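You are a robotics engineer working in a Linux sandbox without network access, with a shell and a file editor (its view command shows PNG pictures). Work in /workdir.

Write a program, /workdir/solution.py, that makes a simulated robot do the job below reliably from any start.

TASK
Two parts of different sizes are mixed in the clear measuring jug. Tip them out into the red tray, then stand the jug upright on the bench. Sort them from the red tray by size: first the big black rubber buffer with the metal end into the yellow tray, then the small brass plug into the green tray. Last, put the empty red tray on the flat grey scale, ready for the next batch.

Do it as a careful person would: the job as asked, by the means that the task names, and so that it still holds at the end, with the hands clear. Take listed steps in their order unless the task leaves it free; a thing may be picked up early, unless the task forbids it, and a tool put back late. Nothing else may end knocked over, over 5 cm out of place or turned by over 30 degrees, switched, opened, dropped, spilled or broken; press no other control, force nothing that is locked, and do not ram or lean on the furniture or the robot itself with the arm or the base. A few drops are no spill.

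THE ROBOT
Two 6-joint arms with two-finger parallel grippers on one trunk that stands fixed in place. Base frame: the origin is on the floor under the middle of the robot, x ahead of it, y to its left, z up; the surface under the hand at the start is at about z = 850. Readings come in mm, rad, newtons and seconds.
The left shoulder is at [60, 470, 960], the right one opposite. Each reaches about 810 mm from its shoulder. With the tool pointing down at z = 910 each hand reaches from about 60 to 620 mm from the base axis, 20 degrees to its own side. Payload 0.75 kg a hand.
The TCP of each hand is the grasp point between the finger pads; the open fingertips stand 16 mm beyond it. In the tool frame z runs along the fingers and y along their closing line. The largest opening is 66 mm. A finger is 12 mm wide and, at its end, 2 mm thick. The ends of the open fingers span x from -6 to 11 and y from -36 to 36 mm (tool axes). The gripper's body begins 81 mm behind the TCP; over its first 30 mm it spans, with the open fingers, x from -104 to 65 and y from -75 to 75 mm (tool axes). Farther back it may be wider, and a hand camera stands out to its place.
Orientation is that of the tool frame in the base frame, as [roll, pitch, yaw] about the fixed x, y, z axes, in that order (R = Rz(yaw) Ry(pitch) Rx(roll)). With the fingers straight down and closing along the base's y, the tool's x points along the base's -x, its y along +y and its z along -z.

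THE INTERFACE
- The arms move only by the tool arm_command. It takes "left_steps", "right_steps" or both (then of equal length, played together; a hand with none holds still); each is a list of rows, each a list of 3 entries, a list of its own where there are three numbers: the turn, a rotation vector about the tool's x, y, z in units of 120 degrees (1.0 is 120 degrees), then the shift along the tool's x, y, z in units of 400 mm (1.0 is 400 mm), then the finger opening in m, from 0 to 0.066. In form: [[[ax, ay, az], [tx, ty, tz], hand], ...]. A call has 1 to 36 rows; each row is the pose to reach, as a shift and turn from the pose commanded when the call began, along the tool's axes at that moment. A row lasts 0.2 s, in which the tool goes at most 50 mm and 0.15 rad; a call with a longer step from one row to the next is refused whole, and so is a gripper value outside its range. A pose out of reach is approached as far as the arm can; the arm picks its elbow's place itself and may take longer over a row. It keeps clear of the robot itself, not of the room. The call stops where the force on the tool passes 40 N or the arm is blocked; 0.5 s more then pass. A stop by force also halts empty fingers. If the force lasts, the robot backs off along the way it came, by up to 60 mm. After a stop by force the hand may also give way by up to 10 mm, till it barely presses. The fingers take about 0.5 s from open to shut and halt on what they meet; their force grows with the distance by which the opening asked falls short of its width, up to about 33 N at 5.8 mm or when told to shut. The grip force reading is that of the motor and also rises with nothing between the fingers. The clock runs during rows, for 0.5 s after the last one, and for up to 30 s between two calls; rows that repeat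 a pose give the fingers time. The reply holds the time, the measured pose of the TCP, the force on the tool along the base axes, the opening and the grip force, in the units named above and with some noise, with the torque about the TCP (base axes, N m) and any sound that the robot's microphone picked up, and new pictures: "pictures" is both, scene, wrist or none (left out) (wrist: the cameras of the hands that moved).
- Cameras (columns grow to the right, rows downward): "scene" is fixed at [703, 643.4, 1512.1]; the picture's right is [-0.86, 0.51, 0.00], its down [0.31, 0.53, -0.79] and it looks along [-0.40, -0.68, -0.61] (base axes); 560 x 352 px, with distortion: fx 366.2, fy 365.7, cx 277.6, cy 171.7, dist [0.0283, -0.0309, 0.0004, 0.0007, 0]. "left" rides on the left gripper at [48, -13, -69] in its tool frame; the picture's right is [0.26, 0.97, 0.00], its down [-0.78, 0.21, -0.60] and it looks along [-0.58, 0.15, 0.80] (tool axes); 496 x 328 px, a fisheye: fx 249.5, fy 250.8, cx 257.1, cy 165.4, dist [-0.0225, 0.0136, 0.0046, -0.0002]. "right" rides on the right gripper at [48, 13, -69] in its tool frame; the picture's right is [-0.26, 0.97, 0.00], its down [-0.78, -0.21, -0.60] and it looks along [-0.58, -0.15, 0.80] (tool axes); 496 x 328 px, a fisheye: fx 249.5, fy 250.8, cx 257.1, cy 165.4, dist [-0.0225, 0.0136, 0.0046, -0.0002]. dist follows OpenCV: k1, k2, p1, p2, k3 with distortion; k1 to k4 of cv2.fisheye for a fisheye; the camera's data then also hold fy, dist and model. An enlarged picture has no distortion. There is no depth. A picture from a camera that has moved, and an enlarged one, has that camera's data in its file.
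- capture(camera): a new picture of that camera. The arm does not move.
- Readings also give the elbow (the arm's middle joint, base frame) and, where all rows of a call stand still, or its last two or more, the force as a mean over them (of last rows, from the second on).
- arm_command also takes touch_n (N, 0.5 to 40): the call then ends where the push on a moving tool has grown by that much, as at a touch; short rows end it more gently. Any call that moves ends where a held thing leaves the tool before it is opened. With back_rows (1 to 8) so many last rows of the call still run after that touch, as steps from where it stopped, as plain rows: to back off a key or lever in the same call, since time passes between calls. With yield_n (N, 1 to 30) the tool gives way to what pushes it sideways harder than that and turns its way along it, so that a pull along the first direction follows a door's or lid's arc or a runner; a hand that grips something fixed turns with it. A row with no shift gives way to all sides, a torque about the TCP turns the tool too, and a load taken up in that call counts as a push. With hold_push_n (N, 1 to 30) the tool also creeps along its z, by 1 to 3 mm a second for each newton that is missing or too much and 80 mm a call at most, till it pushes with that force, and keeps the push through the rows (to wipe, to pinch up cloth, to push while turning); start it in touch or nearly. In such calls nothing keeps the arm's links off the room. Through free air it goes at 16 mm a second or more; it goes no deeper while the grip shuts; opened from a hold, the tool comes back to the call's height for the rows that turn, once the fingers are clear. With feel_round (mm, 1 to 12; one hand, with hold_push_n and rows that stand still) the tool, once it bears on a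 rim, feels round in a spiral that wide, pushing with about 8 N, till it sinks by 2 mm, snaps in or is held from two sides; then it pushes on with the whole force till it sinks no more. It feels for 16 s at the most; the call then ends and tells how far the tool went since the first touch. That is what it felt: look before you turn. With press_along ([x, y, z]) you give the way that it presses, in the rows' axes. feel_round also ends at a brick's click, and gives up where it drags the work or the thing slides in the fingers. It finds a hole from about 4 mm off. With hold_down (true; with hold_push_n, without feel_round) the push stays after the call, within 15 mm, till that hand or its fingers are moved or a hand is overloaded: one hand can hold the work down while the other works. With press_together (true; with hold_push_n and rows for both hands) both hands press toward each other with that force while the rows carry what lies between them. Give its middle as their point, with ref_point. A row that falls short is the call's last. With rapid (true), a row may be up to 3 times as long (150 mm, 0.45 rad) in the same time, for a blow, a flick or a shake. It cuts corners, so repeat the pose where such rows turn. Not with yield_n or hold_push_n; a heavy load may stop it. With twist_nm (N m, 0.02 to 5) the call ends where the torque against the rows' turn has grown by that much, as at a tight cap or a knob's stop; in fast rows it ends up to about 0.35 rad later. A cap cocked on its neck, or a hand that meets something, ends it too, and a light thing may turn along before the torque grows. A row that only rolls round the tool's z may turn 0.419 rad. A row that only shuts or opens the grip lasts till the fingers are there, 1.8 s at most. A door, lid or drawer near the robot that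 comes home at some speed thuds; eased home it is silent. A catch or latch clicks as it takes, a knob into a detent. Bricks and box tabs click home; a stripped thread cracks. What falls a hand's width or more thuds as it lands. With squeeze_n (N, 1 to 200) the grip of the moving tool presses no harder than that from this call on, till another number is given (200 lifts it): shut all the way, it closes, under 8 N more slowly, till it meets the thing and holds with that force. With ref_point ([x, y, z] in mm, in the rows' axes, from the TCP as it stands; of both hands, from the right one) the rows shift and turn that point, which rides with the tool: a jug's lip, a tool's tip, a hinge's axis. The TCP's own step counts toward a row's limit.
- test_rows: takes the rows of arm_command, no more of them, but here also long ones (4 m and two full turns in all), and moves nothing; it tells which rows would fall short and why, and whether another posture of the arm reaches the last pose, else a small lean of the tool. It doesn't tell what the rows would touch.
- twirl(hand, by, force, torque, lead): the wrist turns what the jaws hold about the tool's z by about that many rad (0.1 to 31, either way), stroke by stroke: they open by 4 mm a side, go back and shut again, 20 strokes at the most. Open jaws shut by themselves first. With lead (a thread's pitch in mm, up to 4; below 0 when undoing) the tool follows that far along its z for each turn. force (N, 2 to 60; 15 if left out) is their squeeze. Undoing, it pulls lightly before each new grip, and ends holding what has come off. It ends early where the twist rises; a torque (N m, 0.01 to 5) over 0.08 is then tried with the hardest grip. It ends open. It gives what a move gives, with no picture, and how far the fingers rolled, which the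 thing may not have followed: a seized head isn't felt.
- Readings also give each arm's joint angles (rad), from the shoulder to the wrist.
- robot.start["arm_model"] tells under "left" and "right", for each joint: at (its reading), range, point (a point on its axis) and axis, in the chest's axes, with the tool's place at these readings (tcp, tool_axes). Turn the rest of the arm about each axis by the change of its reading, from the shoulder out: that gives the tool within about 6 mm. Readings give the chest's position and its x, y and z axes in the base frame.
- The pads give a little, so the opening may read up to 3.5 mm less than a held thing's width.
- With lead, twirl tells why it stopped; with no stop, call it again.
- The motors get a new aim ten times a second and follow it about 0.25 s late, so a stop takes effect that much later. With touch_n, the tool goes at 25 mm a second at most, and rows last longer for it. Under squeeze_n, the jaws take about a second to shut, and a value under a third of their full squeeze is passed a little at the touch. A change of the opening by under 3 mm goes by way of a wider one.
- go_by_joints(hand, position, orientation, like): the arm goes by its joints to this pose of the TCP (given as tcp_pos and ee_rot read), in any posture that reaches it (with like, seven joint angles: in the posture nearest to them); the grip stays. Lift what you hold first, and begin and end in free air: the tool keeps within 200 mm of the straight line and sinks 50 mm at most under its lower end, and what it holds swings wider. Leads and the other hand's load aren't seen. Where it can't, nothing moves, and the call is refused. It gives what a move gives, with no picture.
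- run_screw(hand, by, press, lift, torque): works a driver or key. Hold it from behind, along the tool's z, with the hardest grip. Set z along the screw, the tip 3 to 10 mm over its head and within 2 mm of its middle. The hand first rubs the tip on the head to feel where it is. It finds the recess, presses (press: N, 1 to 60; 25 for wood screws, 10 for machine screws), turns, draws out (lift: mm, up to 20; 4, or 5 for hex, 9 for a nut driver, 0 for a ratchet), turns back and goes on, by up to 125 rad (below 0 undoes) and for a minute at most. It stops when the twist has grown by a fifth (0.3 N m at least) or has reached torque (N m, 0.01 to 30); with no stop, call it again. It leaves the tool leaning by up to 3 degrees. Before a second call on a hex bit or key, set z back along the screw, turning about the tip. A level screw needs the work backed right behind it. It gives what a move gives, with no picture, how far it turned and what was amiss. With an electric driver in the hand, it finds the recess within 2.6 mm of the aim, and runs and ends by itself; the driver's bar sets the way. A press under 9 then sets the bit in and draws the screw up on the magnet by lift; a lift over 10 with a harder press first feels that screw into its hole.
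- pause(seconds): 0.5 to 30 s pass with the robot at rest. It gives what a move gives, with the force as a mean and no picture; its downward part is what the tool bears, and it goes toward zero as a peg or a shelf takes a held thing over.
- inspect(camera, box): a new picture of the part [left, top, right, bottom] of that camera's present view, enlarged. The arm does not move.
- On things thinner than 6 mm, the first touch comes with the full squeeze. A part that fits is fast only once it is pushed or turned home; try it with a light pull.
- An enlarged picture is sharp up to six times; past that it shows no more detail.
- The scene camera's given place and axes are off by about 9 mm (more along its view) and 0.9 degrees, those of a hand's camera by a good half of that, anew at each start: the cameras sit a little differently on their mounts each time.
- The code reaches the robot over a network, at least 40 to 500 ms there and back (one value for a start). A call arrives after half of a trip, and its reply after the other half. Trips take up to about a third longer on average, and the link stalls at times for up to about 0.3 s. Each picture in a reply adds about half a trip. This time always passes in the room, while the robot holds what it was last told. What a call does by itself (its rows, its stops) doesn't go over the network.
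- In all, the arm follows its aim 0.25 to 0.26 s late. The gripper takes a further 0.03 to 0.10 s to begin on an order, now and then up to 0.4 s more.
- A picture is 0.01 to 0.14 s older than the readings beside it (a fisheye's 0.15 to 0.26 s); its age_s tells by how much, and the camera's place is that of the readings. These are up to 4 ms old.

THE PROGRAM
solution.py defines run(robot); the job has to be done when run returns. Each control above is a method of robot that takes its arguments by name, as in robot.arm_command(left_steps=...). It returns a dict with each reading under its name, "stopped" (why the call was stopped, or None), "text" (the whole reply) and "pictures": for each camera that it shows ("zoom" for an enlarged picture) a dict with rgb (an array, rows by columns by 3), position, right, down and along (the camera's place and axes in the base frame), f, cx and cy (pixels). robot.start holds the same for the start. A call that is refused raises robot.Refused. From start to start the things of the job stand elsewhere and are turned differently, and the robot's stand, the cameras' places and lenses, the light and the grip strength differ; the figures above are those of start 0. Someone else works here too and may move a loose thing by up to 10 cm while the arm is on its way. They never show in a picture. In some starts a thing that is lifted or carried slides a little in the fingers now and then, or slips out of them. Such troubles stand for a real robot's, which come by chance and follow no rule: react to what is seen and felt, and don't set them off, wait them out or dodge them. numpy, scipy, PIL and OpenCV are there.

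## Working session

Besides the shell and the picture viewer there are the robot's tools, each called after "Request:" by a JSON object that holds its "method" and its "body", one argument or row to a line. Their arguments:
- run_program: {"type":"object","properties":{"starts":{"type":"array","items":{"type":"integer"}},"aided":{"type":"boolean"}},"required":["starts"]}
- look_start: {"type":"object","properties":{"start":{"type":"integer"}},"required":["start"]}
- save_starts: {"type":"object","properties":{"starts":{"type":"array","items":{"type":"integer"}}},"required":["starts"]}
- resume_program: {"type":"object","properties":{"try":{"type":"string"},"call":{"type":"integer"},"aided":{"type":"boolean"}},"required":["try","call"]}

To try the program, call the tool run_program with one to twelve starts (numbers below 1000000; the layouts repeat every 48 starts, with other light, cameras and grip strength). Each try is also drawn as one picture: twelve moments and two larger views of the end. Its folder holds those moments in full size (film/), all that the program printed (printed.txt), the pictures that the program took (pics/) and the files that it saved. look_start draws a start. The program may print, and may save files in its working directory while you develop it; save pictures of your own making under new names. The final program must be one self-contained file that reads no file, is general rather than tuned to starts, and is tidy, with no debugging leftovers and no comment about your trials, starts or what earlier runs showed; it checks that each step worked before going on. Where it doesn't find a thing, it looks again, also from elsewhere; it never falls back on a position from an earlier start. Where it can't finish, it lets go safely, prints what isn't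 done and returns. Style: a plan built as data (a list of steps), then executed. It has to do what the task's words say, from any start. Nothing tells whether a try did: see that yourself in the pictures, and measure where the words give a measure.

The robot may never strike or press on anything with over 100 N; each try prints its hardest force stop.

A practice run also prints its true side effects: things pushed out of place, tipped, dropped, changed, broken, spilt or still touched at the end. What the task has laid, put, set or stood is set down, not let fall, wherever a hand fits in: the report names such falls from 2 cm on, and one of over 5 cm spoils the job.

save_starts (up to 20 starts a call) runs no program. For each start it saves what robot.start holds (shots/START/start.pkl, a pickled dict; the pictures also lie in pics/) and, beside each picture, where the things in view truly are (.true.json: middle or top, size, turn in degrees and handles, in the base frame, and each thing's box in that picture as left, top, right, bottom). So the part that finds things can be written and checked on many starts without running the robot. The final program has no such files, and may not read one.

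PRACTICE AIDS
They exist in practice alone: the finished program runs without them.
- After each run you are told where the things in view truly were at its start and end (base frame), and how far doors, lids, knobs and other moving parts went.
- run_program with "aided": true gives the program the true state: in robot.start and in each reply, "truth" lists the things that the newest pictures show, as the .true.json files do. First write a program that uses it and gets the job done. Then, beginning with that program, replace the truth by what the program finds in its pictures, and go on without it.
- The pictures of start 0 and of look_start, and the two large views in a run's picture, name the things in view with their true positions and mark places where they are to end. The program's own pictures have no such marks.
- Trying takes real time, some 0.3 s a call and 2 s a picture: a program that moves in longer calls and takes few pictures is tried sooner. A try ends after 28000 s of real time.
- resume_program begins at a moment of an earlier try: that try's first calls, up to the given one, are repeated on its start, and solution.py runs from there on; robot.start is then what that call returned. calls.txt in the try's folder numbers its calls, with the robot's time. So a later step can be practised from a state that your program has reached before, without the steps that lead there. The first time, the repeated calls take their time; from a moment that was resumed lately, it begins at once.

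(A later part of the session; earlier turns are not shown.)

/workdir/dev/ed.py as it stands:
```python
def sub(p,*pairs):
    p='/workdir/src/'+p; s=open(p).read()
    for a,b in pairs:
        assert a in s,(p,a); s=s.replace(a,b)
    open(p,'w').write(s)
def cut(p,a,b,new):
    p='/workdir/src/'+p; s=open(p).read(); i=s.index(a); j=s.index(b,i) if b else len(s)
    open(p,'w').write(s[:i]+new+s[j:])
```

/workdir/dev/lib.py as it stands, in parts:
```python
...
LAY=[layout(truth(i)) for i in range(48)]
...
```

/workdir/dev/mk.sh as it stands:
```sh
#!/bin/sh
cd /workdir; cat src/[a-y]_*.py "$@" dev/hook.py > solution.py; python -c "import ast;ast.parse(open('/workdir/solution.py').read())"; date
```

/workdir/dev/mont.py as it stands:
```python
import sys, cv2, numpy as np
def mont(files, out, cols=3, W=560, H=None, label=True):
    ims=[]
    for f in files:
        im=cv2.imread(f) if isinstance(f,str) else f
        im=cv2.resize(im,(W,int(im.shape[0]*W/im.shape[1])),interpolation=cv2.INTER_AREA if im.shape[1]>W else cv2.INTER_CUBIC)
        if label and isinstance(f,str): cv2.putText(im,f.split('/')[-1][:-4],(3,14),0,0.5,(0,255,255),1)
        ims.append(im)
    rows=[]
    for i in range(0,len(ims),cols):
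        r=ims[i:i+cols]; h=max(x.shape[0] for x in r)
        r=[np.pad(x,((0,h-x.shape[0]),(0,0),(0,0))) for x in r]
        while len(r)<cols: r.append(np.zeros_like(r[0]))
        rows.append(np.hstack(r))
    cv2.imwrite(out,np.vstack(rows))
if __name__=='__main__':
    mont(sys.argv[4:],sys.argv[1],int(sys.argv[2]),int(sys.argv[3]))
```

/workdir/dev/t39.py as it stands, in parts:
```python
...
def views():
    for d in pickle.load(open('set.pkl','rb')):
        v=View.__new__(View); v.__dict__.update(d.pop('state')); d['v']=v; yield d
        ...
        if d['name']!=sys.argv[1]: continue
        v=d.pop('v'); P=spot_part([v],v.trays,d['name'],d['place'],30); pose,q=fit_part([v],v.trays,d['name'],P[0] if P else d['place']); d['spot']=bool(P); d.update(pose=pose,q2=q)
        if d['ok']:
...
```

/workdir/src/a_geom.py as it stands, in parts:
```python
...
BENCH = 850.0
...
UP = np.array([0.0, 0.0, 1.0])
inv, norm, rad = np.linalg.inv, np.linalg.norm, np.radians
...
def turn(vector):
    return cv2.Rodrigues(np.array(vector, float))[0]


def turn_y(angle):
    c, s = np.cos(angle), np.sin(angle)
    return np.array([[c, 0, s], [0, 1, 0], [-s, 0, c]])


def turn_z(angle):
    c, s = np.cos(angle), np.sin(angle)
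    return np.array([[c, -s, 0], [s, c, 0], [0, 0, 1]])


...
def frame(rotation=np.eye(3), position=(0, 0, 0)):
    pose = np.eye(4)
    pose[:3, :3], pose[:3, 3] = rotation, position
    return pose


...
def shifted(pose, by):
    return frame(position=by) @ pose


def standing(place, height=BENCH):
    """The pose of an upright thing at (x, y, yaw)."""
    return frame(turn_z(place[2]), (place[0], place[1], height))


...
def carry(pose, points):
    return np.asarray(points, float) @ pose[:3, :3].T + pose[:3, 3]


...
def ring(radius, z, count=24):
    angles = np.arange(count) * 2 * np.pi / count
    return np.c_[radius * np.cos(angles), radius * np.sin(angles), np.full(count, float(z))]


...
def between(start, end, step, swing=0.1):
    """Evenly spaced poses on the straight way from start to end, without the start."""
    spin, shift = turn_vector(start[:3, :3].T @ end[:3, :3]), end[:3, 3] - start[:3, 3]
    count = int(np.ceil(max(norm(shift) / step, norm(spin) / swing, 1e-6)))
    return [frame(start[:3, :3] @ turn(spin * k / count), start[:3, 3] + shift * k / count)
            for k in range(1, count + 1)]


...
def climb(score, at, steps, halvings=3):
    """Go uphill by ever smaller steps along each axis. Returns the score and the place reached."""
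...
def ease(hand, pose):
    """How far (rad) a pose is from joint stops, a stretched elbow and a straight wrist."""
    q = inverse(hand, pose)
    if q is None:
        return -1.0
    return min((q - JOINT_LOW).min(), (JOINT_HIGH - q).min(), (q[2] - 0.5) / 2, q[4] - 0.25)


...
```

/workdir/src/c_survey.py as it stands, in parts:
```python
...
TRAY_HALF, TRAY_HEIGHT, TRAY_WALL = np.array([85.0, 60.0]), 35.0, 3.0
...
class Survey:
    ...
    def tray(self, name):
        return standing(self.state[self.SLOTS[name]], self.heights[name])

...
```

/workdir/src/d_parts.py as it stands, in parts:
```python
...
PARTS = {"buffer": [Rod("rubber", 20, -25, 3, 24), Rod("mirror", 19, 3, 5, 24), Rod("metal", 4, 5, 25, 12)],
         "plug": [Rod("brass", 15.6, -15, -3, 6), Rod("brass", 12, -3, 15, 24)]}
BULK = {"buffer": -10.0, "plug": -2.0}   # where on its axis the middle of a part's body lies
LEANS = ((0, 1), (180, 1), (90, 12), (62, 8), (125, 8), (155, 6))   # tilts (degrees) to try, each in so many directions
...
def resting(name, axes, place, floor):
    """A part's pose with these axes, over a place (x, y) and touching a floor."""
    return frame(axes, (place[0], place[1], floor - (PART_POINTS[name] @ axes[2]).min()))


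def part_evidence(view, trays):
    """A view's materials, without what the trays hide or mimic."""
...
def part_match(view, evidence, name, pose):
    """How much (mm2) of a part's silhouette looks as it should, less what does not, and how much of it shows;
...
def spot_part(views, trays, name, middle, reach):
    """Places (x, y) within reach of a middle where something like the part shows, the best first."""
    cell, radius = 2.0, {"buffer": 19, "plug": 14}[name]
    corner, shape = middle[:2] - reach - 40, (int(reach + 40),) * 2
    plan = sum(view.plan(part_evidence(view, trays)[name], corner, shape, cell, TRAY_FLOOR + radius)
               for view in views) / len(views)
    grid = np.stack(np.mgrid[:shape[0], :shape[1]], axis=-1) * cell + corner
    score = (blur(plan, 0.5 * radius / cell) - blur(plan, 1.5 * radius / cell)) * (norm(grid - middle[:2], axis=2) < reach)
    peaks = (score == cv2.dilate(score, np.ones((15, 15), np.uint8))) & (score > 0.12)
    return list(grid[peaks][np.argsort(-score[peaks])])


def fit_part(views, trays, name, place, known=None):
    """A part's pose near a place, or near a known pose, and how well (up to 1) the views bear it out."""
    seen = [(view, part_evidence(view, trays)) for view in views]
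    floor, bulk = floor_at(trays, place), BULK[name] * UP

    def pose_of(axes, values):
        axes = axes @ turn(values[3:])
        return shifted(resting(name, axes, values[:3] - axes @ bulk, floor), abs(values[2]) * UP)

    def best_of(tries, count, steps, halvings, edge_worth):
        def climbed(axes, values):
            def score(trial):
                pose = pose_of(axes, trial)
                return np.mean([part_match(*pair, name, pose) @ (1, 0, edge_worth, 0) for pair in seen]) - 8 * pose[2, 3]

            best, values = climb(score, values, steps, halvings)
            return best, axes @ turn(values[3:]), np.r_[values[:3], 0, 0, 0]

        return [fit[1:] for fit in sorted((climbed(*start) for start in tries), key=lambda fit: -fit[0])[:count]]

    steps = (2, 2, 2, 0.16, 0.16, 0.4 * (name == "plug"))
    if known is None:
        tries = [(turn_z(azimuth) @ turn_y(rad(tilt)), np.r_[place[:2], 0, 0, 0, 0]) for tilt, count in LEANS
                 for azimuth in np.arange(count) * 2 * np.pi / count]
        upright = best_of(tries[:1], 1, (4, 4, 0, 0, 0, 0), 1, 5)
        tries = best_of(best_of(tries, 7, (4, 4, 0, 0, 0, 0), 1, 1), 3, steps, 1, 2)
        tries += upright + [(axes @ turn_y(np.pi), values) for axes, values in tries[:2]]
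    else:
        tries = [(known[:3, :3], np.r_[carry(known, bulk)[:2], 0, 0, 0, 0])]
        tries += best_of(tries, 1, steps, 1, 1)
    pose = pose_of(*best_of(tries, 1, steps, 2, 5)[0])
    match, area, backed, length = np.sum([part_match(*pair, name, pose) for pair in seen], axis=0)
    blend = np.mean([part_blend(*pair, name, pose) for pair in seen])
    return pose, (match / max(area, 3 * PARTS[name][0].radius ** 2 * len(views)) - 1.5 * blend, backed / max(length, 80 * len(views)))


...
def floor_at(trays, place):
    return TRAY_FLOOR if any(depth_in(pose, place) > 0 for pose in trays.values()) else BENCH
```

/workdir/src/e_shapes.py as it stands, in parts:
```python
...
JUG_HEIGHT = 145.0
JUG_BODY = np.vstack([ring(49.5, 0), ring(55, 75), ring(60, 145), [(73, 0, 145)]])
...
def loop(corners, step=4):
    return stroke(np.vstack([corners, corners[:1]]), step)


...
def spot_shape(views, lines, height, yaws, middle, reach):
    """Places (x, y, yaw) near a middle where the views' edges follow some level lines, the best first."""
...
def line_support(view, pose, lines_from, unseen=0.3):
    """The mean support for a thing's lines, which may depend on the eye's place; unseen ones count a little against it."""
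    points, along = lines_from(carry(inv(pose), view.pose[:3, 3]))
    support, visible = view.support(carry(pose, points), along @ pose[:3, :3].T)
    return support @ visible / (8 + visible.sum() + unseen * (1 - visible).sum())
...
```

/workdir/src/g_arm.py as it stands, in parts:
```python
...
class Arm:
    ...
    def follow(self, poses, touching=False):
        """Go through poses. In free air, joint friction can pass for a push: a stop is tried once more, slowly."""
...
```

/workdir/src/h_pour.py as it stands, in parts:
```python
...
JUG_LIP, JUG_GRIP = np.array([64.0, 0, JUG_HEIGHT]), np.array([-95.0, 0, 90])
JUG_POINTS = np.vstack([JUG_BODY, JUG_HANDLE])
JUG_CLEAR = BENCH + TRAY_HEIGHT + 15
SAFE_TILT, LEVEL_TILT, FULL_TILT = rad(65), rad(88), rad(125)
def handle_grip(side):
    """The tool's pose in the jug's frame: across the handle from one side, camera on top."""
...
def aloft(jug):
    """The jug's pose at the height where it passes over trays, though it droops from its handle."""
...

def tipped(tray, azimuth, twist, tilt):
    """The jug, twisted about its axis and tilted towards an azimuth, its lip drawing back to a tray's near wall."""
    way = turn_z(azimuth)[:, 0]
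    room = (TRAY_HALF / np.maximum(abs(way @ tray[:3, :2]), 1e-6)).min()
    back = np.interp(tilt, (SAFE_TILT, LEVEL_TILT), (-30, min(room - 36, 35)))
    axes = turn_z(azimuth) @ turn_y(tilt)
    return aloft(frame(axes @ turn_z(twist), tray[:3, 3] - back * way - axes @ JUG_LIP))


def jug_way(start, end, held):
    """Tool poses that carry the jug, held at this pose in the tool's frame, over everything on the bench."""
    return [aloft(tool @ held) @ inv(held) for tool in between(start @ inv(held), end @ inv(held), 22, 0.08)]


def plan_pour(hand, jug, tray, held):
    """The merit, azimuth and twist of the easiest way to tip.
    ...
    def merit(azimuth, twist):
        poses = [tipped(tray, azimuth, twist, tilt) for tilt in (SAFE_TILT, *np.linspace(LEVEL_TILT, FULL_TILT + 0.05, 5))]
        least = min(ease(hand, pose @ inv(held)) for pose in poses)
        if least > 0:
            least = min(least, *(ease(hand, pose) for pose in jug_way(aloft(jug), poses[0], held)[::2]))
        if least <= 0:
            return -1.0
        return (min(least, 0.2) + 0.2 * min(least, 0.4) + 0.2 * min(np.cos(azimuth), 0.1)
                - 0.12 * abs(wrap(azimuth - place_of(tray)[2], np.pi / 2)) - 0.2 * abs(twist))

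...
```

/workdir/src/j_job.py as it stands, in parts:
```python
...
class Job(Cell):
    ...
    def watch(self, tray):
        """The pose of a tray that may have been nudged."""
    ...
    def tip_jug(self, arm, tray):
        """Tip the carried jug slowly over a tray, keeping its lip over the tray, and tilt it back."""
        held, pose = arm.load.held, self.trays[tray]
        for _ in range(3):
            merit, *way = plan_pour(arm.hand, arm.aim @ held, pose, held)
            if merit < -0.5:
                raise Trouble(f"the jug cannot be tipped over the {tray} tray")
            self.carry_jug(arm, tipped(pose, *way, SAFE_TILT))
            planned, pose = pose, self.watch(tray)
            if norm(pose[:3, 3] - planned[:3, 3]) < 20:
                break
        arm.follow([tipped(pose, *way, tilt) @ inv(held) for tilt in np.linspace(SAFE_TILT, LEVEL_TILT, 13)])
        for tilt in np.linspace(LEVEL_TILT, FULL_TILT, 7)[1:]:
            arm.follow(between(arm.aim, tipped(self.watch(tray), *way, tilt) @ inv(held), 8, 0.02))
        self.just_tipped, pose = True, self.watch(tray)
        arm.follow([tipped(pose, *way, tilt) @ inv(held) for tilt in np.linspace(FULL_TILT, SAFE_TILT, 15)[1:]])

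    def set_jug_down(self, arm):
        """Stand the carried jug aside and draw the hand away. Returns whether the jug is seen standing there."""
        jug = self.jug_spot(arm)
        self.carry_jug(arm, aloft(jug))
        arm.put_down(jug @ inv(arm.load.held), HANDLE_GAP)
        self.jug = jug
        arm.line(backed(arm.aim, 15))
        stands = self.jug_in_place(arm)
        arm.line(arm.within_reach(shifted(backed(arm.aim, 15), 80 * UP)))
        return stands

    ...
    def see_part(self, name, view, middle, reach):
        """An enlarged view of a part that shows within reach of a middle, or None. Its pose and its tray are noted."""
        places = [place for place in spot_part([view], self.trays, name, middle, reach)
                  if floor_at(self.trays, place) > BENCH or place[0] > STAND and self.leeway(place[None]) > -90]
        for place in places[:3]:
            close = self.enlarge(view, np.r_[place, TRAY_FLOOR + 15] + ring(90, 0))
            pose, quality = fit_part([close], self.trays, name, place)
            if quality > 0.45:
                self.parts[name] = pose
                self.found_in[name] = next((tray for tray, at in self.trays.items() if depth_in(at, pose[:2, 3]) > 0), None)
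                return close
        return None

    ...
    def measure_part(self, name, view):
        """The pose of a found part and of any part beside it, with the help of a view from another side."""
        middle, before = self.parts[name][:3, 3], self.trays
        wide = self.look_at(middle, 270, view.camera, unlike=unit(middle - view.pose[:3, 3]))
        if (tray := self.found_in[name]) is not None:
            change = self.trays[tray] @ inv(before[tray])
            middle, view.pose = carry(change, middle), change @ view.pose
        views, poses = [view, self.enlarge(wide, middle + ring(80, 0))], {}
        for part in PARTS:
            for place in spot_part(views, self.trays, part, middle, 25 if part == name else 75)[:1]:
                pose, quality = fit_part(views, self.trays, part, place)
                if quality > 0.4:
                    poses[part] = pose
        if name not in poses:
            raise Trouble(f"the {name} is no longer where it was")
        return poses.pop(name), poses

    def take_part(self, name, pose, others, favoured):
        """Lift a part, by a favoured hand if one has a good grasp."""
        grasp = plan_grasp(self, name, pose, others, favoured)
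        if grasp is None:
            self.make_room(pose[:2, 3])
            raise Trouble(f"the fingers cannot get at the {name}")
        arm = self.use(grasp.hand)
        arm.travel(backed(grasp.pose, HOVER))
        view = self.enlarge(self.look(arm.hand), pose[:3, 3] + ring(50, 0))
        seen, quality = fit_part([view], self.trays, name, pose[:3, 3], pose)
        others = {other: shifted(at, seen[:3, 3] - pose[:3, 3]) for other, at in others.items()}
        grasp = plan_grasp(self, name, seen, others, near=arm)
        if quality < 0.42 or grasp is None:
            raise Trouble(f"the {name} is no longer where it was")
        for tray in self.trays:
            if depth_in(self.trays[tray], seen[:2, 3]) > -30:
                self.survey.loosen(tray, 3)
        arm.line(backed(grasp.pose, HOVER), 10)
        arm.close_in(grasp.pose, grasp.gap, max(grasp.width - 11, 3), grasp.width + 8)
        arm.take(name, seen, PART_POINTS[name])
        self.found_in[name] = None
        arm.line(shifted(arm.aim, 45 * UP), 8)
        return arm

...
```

View /workdir/dev/m.png

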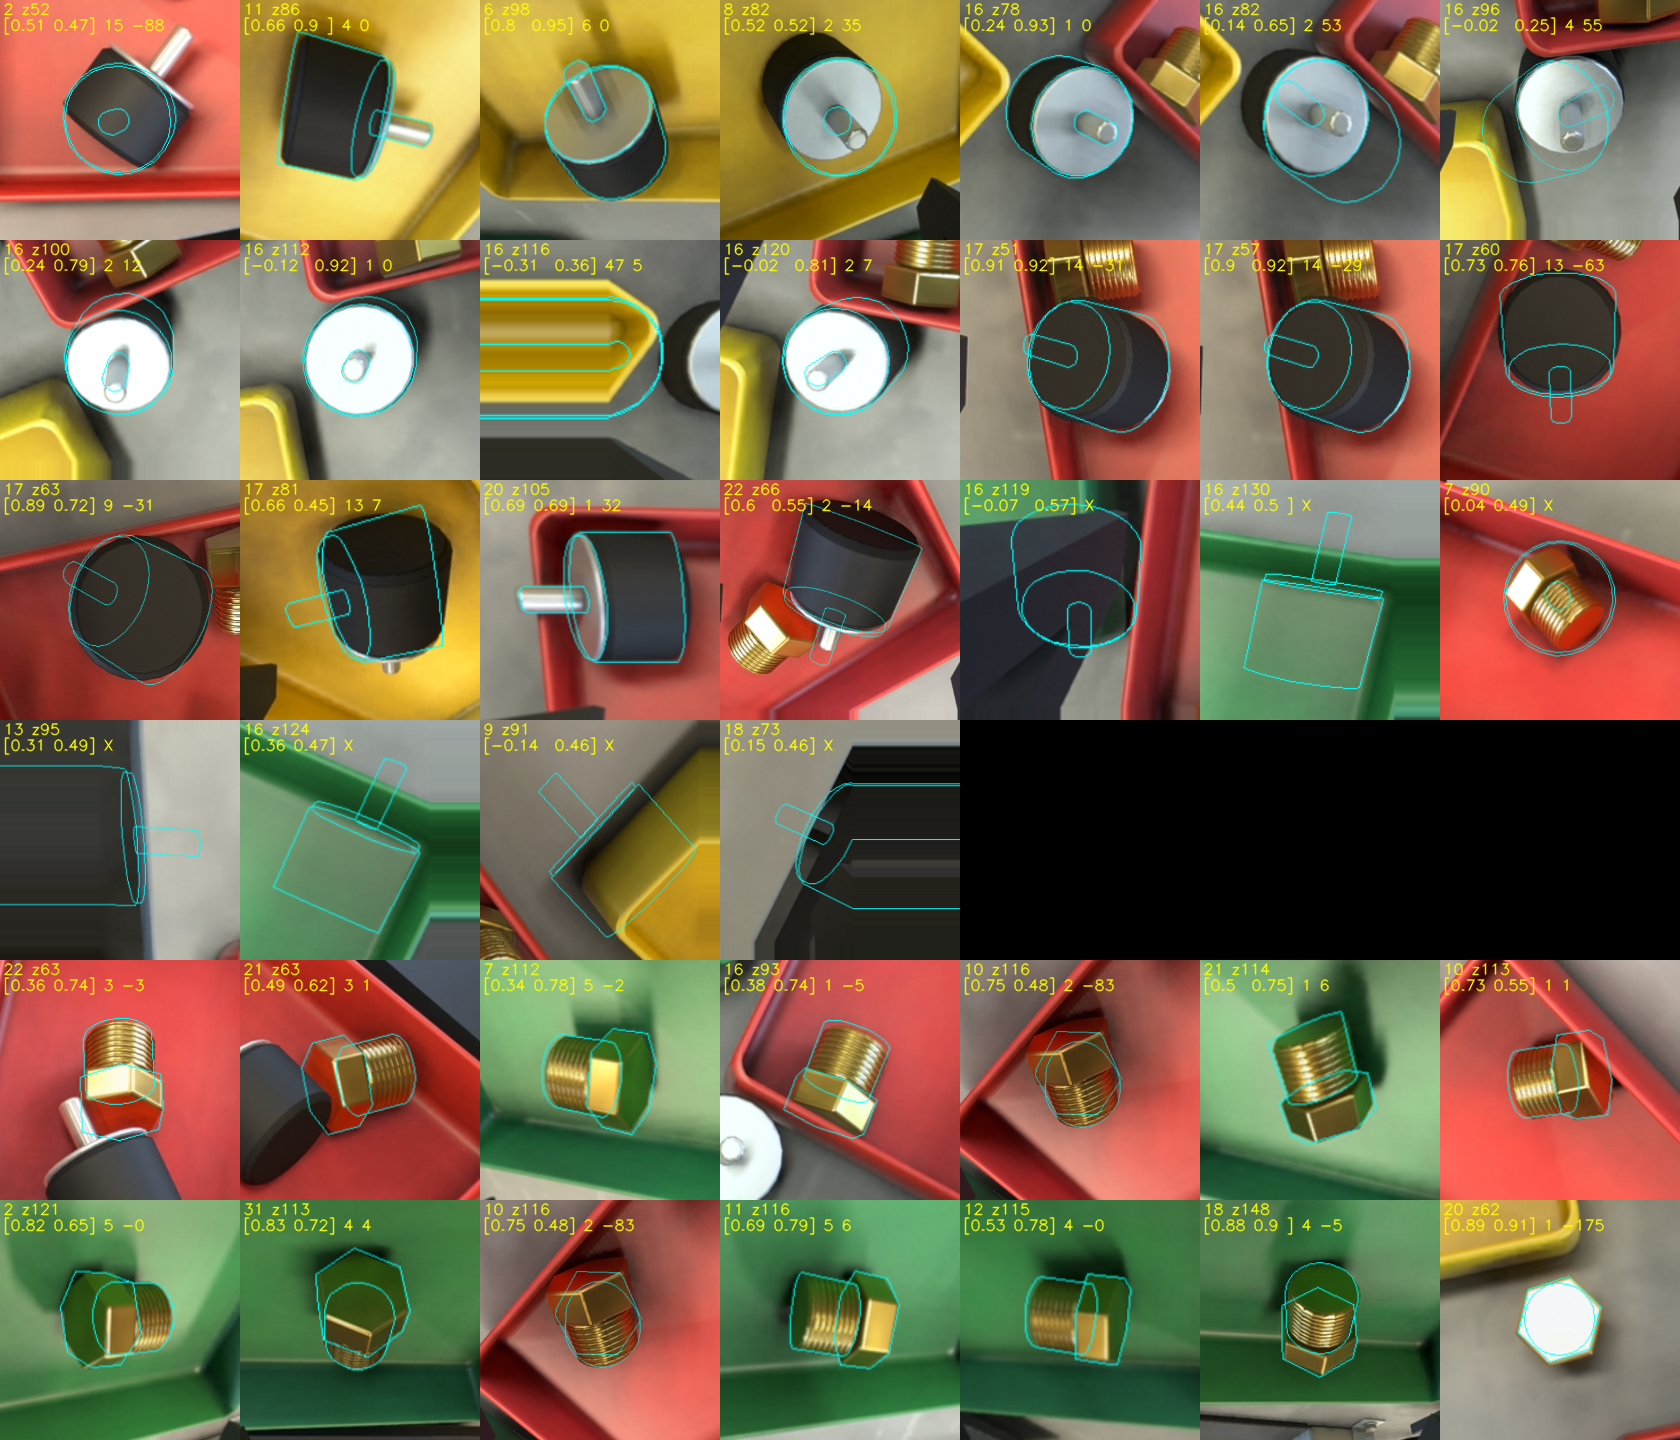

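```bash
cd /workdir/dev && cat > t41.py <<'E'
from t39 import *
import lib
HARD=[('8','z82'),('16','z82'),('16','z96'),('17','z81'),('20','z105'),('22','z66'),('10','z66'),('20','z92'),('20','z111'),('17','z57')]
ims=[]
for d in views():
    if d['name']!='buffer' or (d['run'][9:],d['tag']) not in HARD: continue
    v=d['v']; E=part_evidence(v,v.trays); P=spot_part([v],v.trays,'buffer',d['place'],30)[0]; fl=floor_at(v.trays,P)
    t0=time.time(); pose,q=fit_part([v],v.trays,'buffer',P); t1=time.time()
    sc=lambda p:part_match(v,E,'buffer',p)@(1,0,5,0)-8*(p[2,3]-850)
    c=np.array(d['truth']['centre'])+d['off']; fits=[]
    for az in rad(np.arange(0,360,15)):
        ax=turn_z(az)@turn_y(rad(d['truth'].get('tilt',0)))
        f=lambda x:sc(resting('buffer',ax@turn(np.r_[x[2:],0]),x,fl))
        s,x=climb(f,np.r_[c[:2],0,0],(2,2,0.1,0.1),1); fits.append((s,resting('buffer',ax@turn(np.r_[x[2:],0]),x,fl)))
    s,p=max(fits,key=lambda f:f[0])
    print(d['run'],d['tag'],'found %.0f true %.0f'%(sc(pose),s),part_match(v,E,'buffer',pose).round(),part_match(v,E,'buffer',p).round(),'spot off',(P-carry(p,(0,0,-10))[:2]).round(),'%.1fs'%(t1-t0),v.rgb.shape)
E
python t41.py
```

```text
012_start10 z66 found 2069 true 2044 [1220. 1955.  210.  234.] [1219. 1942.  205.  232.] spot off [ 3. -4.] 2.0s (496, 496, 3)
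012_start8 z82 found 1113 true 1505 [632. 870. 154. 298.] [ 455. 1395.  258.  276.] spot off [-4. -5.] 1.9s (496, 496, 3)
013_start16 z82 found 1129 true 1634 [399. 824. 196. 300.] [379. 570. 292. 312.] spot off [-29.  -9.] 2.1s (496, 496, 3)
013_start16 z96 found 198 true 904 [116. 696.  66. 262.] [  8. 668. 219. 280.] spot off [24. 16.] 2.3s (496, 496, 3)
013_start17 z57 found 2577 true 2508 [1829. 2014.  185.  202.] [1803. 1990.  179.  210.] spot off [0. 2.] 1.5s (496, 496, 3)
013_start17 z81 found 1826 true 2033 [1437. 2178.  116.  256.] [1324. 2598.  180.  236.] spot off [ 4. -5.] 1.6s (496, 496, 3)
013_start20 z92 found 1949 true 1950 [1015. 1413.  238.  258.] [1030. 1381.  236.  262.] spot off [ -2. -10.] 2.3s (496, 496, 3)
013_start20 z105 found 2168 true 2414 [1478. 2147.  177.  256.] [1522. 1977.  229.  274.] spot off [ 2. -1.] 1.5s (496, 496, 3)
013_start20 z111 found 1897 true 1943 [1150. 1343.  202.  266.] [1120. 1385.  216.  264.] spot off [  7. -11.] 2.4s (496, 496, 3)
013_start22 z66 found 1519 true 1766 [1107. 1827.  129.  234.] [1011. 2150.  189.  228.] spot off [ 4. -9.] 2.4s (496, 496, 3)
```

```bash
cd /workdir/dev && python - <<'E'
from ed import *
cut('d_parts.py','def fit_part','    match, area, backed','''def fit_part(views, trays, name, place, known=None):
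    """A part's pose near a place, or near a known pose, and how well (up to 1) the views bear it out."""
    seen = [(view, part_evidence(view, trays)) for view in views]
    floor, bulk, dice = floor_at(trays, place), BULK[name] * UP, np.random.default_rng(0)
    spread = np.array([4, 4, 1.5, 0.16, 0.16, 0.4 * (name == "plug")])

    def pose_of(axes, at):
        return shifted(resting(name, axes, at - axes @ bulk, floor), max(at[2], 0) * UP)

    def rated(axes, at):
        pose = pose_of(axes, at)
        return np.mean([part_match(*pair, name, pose) @ (1, 0, 5, 0) for pair in seen]) - 8 * pose[2, 3], axes, at

    def bettered(fit, moves, size):
        for move in dice.normal(size=(moves, 6)) * spread * size * (dice.random((moves, 6)) < 0.6):
            fit = max(fit, rated(fit[1] @ turn(move[3:]), fit[2] + move[:3]), key=lambda fit: fit[0])
        return fit

    if known is None:
        fits = [rated(turn_z(azimuth) @ turn_y(rad(tilt)), np.r_[place[:2], 0]) for tilt, count in LEANS
                for azimuth in np.arange(count) * 2 * np.pi / count]
    else:
        fits = [rated(known[:3, :3], np.r_[carry(known, bulk)[:2], 0])] * 4
    for count, moves, size in ((40, 30, 1.0), (14, 60, 0.7), (5, 120, 0.45), (2, 120, 0.2)):
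        fits = sorted((bettered(fit, moves, size) for fit in fits[:count]), key=lambda fit: -fit[0])
    pose = pose_of(*fits[0][1:])
''')
E
python t41.py | cut -c1-50,110-
```

```text
012_start10 z66 found 2074 true 2044 [1234. 1975. .1s (496, 496, 3)
012_start8 z82 found 1531 true 1505 [ 443. 1357.  4s (496, 496, 3)
013_start16 z82 found 1101 true 1634 [359. 790. 1996, 496, 3)
013_start16 z96 found 209 true 904 [125. 706.  66.496, 3)
013_start17 z57 found 2574 true 2508 [1827. 2003. s (496, 496, 3)
013_start17 z81 found 2029 true 2033 [1310. 2602. .4s (496, 496, 3)
013_start20 z92 found 1955 true 1950 [1036. 1379.  4.1s (496, 496, 3)
013_start20 z105 found 2453 true 2414 [1548. 1974.3.7s (496, 496, 3)
013_start20 z111 found 1975 true 1943 [1120. 1395.] 4.4s (496, 496, 3)
013_start22 z66 found 1835 true 1766 [1007. 2113. .2s (496, 496, 3)
```

```bash
cd /workdir/dev && python - <<'E'
from ed import *
sub('d_parts.py',('''    return pose, (match / max(area, 3 * PARTS[name][0].radius ** 2 * len(views)) - 1.5 * blend, backed / max(length, 80 * len(views)))''',
'''    by_colour = match / max(area, 3 * PARTS[name][0].radius ** 2 * len(views)) - 1.5 * blend
    return pose, 0.25 * by_colour + 0.75 * backed / max(length, 100 * len(views))'''),
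('''    return list(grid[peaks][np.argsort(-score[peaks])])
''','''    places = list(grid[peaks][np.argsort(-score[peaks])])
    if name == "buffer":   # standing on the bench, it shows little but the rim of its grey plate
        rim = loop(ring(19.5, 30, 48), 3)
        places[:0] = [place[:2] for place in spot_shape(views, [rim], BENCH, [0.0], middle, reach)[:1]
                      if floor_at(trays, place) == BENCH
                      and max(line_support(view, standing(place), lambda eye: rim) for view in views) > 0.5]
    return places
'''))
cut('h_pour.py','def tipped','def jug_way','''def tipped(tray, azimuth, twist, tilt):
    """The jug, twisted about its axis and tilted towards an azimuth. Its lip dips into a tray as far as there is room."""
    level, axes = np.interp(tilt, (SAFE_TILT, LEVEL_TILT), (0, 1)), turn_z(azimuth) @ turn_y(tilt)
    lip = tray[:3, 3] + (30 - 42 * level) * turn_z(azimuth)[:, 0]
    jug = aloft(frame(axes @ turn_z(twist), lip - axes @ JUG_LIP))
    skin = carry(inv(tray) @ jug, JUG_SKIN)
    below = np.where((abs(skin[:, :2]) < TRAY_HALF - 12).all(1), 8, TRAY_HEIGHT)
    return shifted(jug, level * (below + 7 - skin[:, 2]).max() * UP)


''')
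sub('h_pour.py',('JUG_CLEAR =','JUG_SKIN = np.vstack([JUG_BODY] + [ring(49.5 + 10.5 * z / JUG_HEIGHT, z, 48) for z in np.linspace(0, JUG_HEIGHT, 30)])\nJUG_CLEAR ='),
('''        least = min(ease(hand, pose @ inv(held)) for pose in poses)''','''        least = min(ease(hand, pose @ inv(held)) for pose in poses + [aloft(pose) for pose in poses[1::2]])'''))
cut('j_job.py','        arm.follow([tipped(pose, *way, tilt) @ inv(held) for tilt in np.linspace(SAFE_TILT','    def set_jug_down','''        arm.follow([tipped(pose, *way, tilt) @ inv(held) for tilt in np.linspace(SAFE_TILT, LEVEL_TILT, 15)])
        for tilt in np.linspace(LEVEL_TILT, FULL_TILT, 7)[1:]:
            arm.follow(between(arm.aim, tipped(self.watch(tray), *way, tilt) @ inv(held), 4, 0.01))
        self.just_tipped, pose = True, self.watch(tray)
        poses = [aloft(tipped(pose, *way, tilt)) @ inv(held) for tilt in np.linspace(FULL_TILT, SAFE_TILT, 15)]
        arm.follow(between(arm.aim, poses[0], 4) + poses[:1] * 3 + poses)

''')
sub('j_job.py',('if quality > 0.45:','if quality > 0.53:'),('if quality > 0.4:','if quality > 0.48:'),('quality < 0.42','quality < 0.5'))
s=open('t39.py').read()
s=s.replace("d.update(pose=pose,q2=q)","q=(q,q); d.update(pose=pose,q2=q)"); open('t39.py','w').write(s)
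E
python t41.py | cut -c1-50;  cat > t42.py <<'E'
from lib import *
out=[]
for i in range(48):
    l=LAY[i]; jug=standing(l['jug']); T=standing(l['red'])
    m,az,tw=plan_pour('left',jug,T,inv(handle_grip(1)))
    out.append('%d:%.2f/%.0f/%.0f'%(i,m,np.degrees(az),np.degrees(tw)))
    if i<3: print([round(carry(tipped(T,az,tw,rad(t)),(60,0,145))[2]-850) for t in (65,75,88,94,100,106,113,119,125)])
print(' '.join(out))
E
time python t42.py
```

```text
012_start10 z66 found 2074 true 2044 [1234. 1975. 
012_start8 z82 found 1531 true 1505 [ 443. 1357.  
013_start16 z82 found 1670 true 1634 [396. 586. 29
013_start16 z96 found 957 true 904 [ 28. 662. 227.
013_start17 z57 found 2574 true 2508 [1827. 2003. 
013_start17 z81 found 2029 true 2033 [1310. 2602. 
013_start20 z92 found 1955 true 1950 [1036. 1379. 
013_start20 z105 found 2453 true 2414 [1548. 1974.
013_start20 z111 found 1975 true 1943 [1120. 1395.
013_start22 z66 found 1835 true 1766 [1007. 2113. 
[105, 75, 41, 36, 32, 28, 27, 26, 26]
[105, 75, 41, 36, 32, 28, 27, 26, 26]
[105, 75, 40, 33, 28, 27, 27, 26, 26]
0:0.28/75/0 1:0.30/80/0 2:0.30/80/0 3:0.25/80/0 4:0.24/80/0 5:0.27/75/0 6:0.27/75/0 7:0.30/80/0 8:0.29/85/0 9:0.27/80/0 10:0.30/85/0 11:0.28/80/0 12:0.30/85/0 13:0.26/85/0 14:0.24/85/0 15:0.28/85/0 16:0.29/85/0 17:0.25/90/0 18:0.30/75/0 19:0.24/85/0 20:0.27/85/0 21:0.29/85/0 22:0.28/75/0 23:0.27/85/0 24:0.28/85/0 25:0.30/75/0 26:0.27/75/0 27:0.29/85/0 28:0.30/80/0 29:0.27/85/0 30:0.24/80/0 31:0.20/70/0 32:0.22/85/0 33:0.25/75/0 34:0.30/85/0 35:0.27/85/0 36:0.27/65/0 37:0.21/70/0 38:0.26/80/0 39:0.27/80/0 40:0.28/85/0 41:0.24/80/0 42:0.21/75/0 43:0.30/75/0 44:0.25/80/0 45:0.28/85/0 46:0.22/75/0 47:0.28/85/0
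real	0m40.694s
user	0m40.740s
sys	0m0.124s
```

```bash
cd /workdir/dev && sh mk.sh
```

```text
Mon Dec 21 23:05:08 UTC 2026
```

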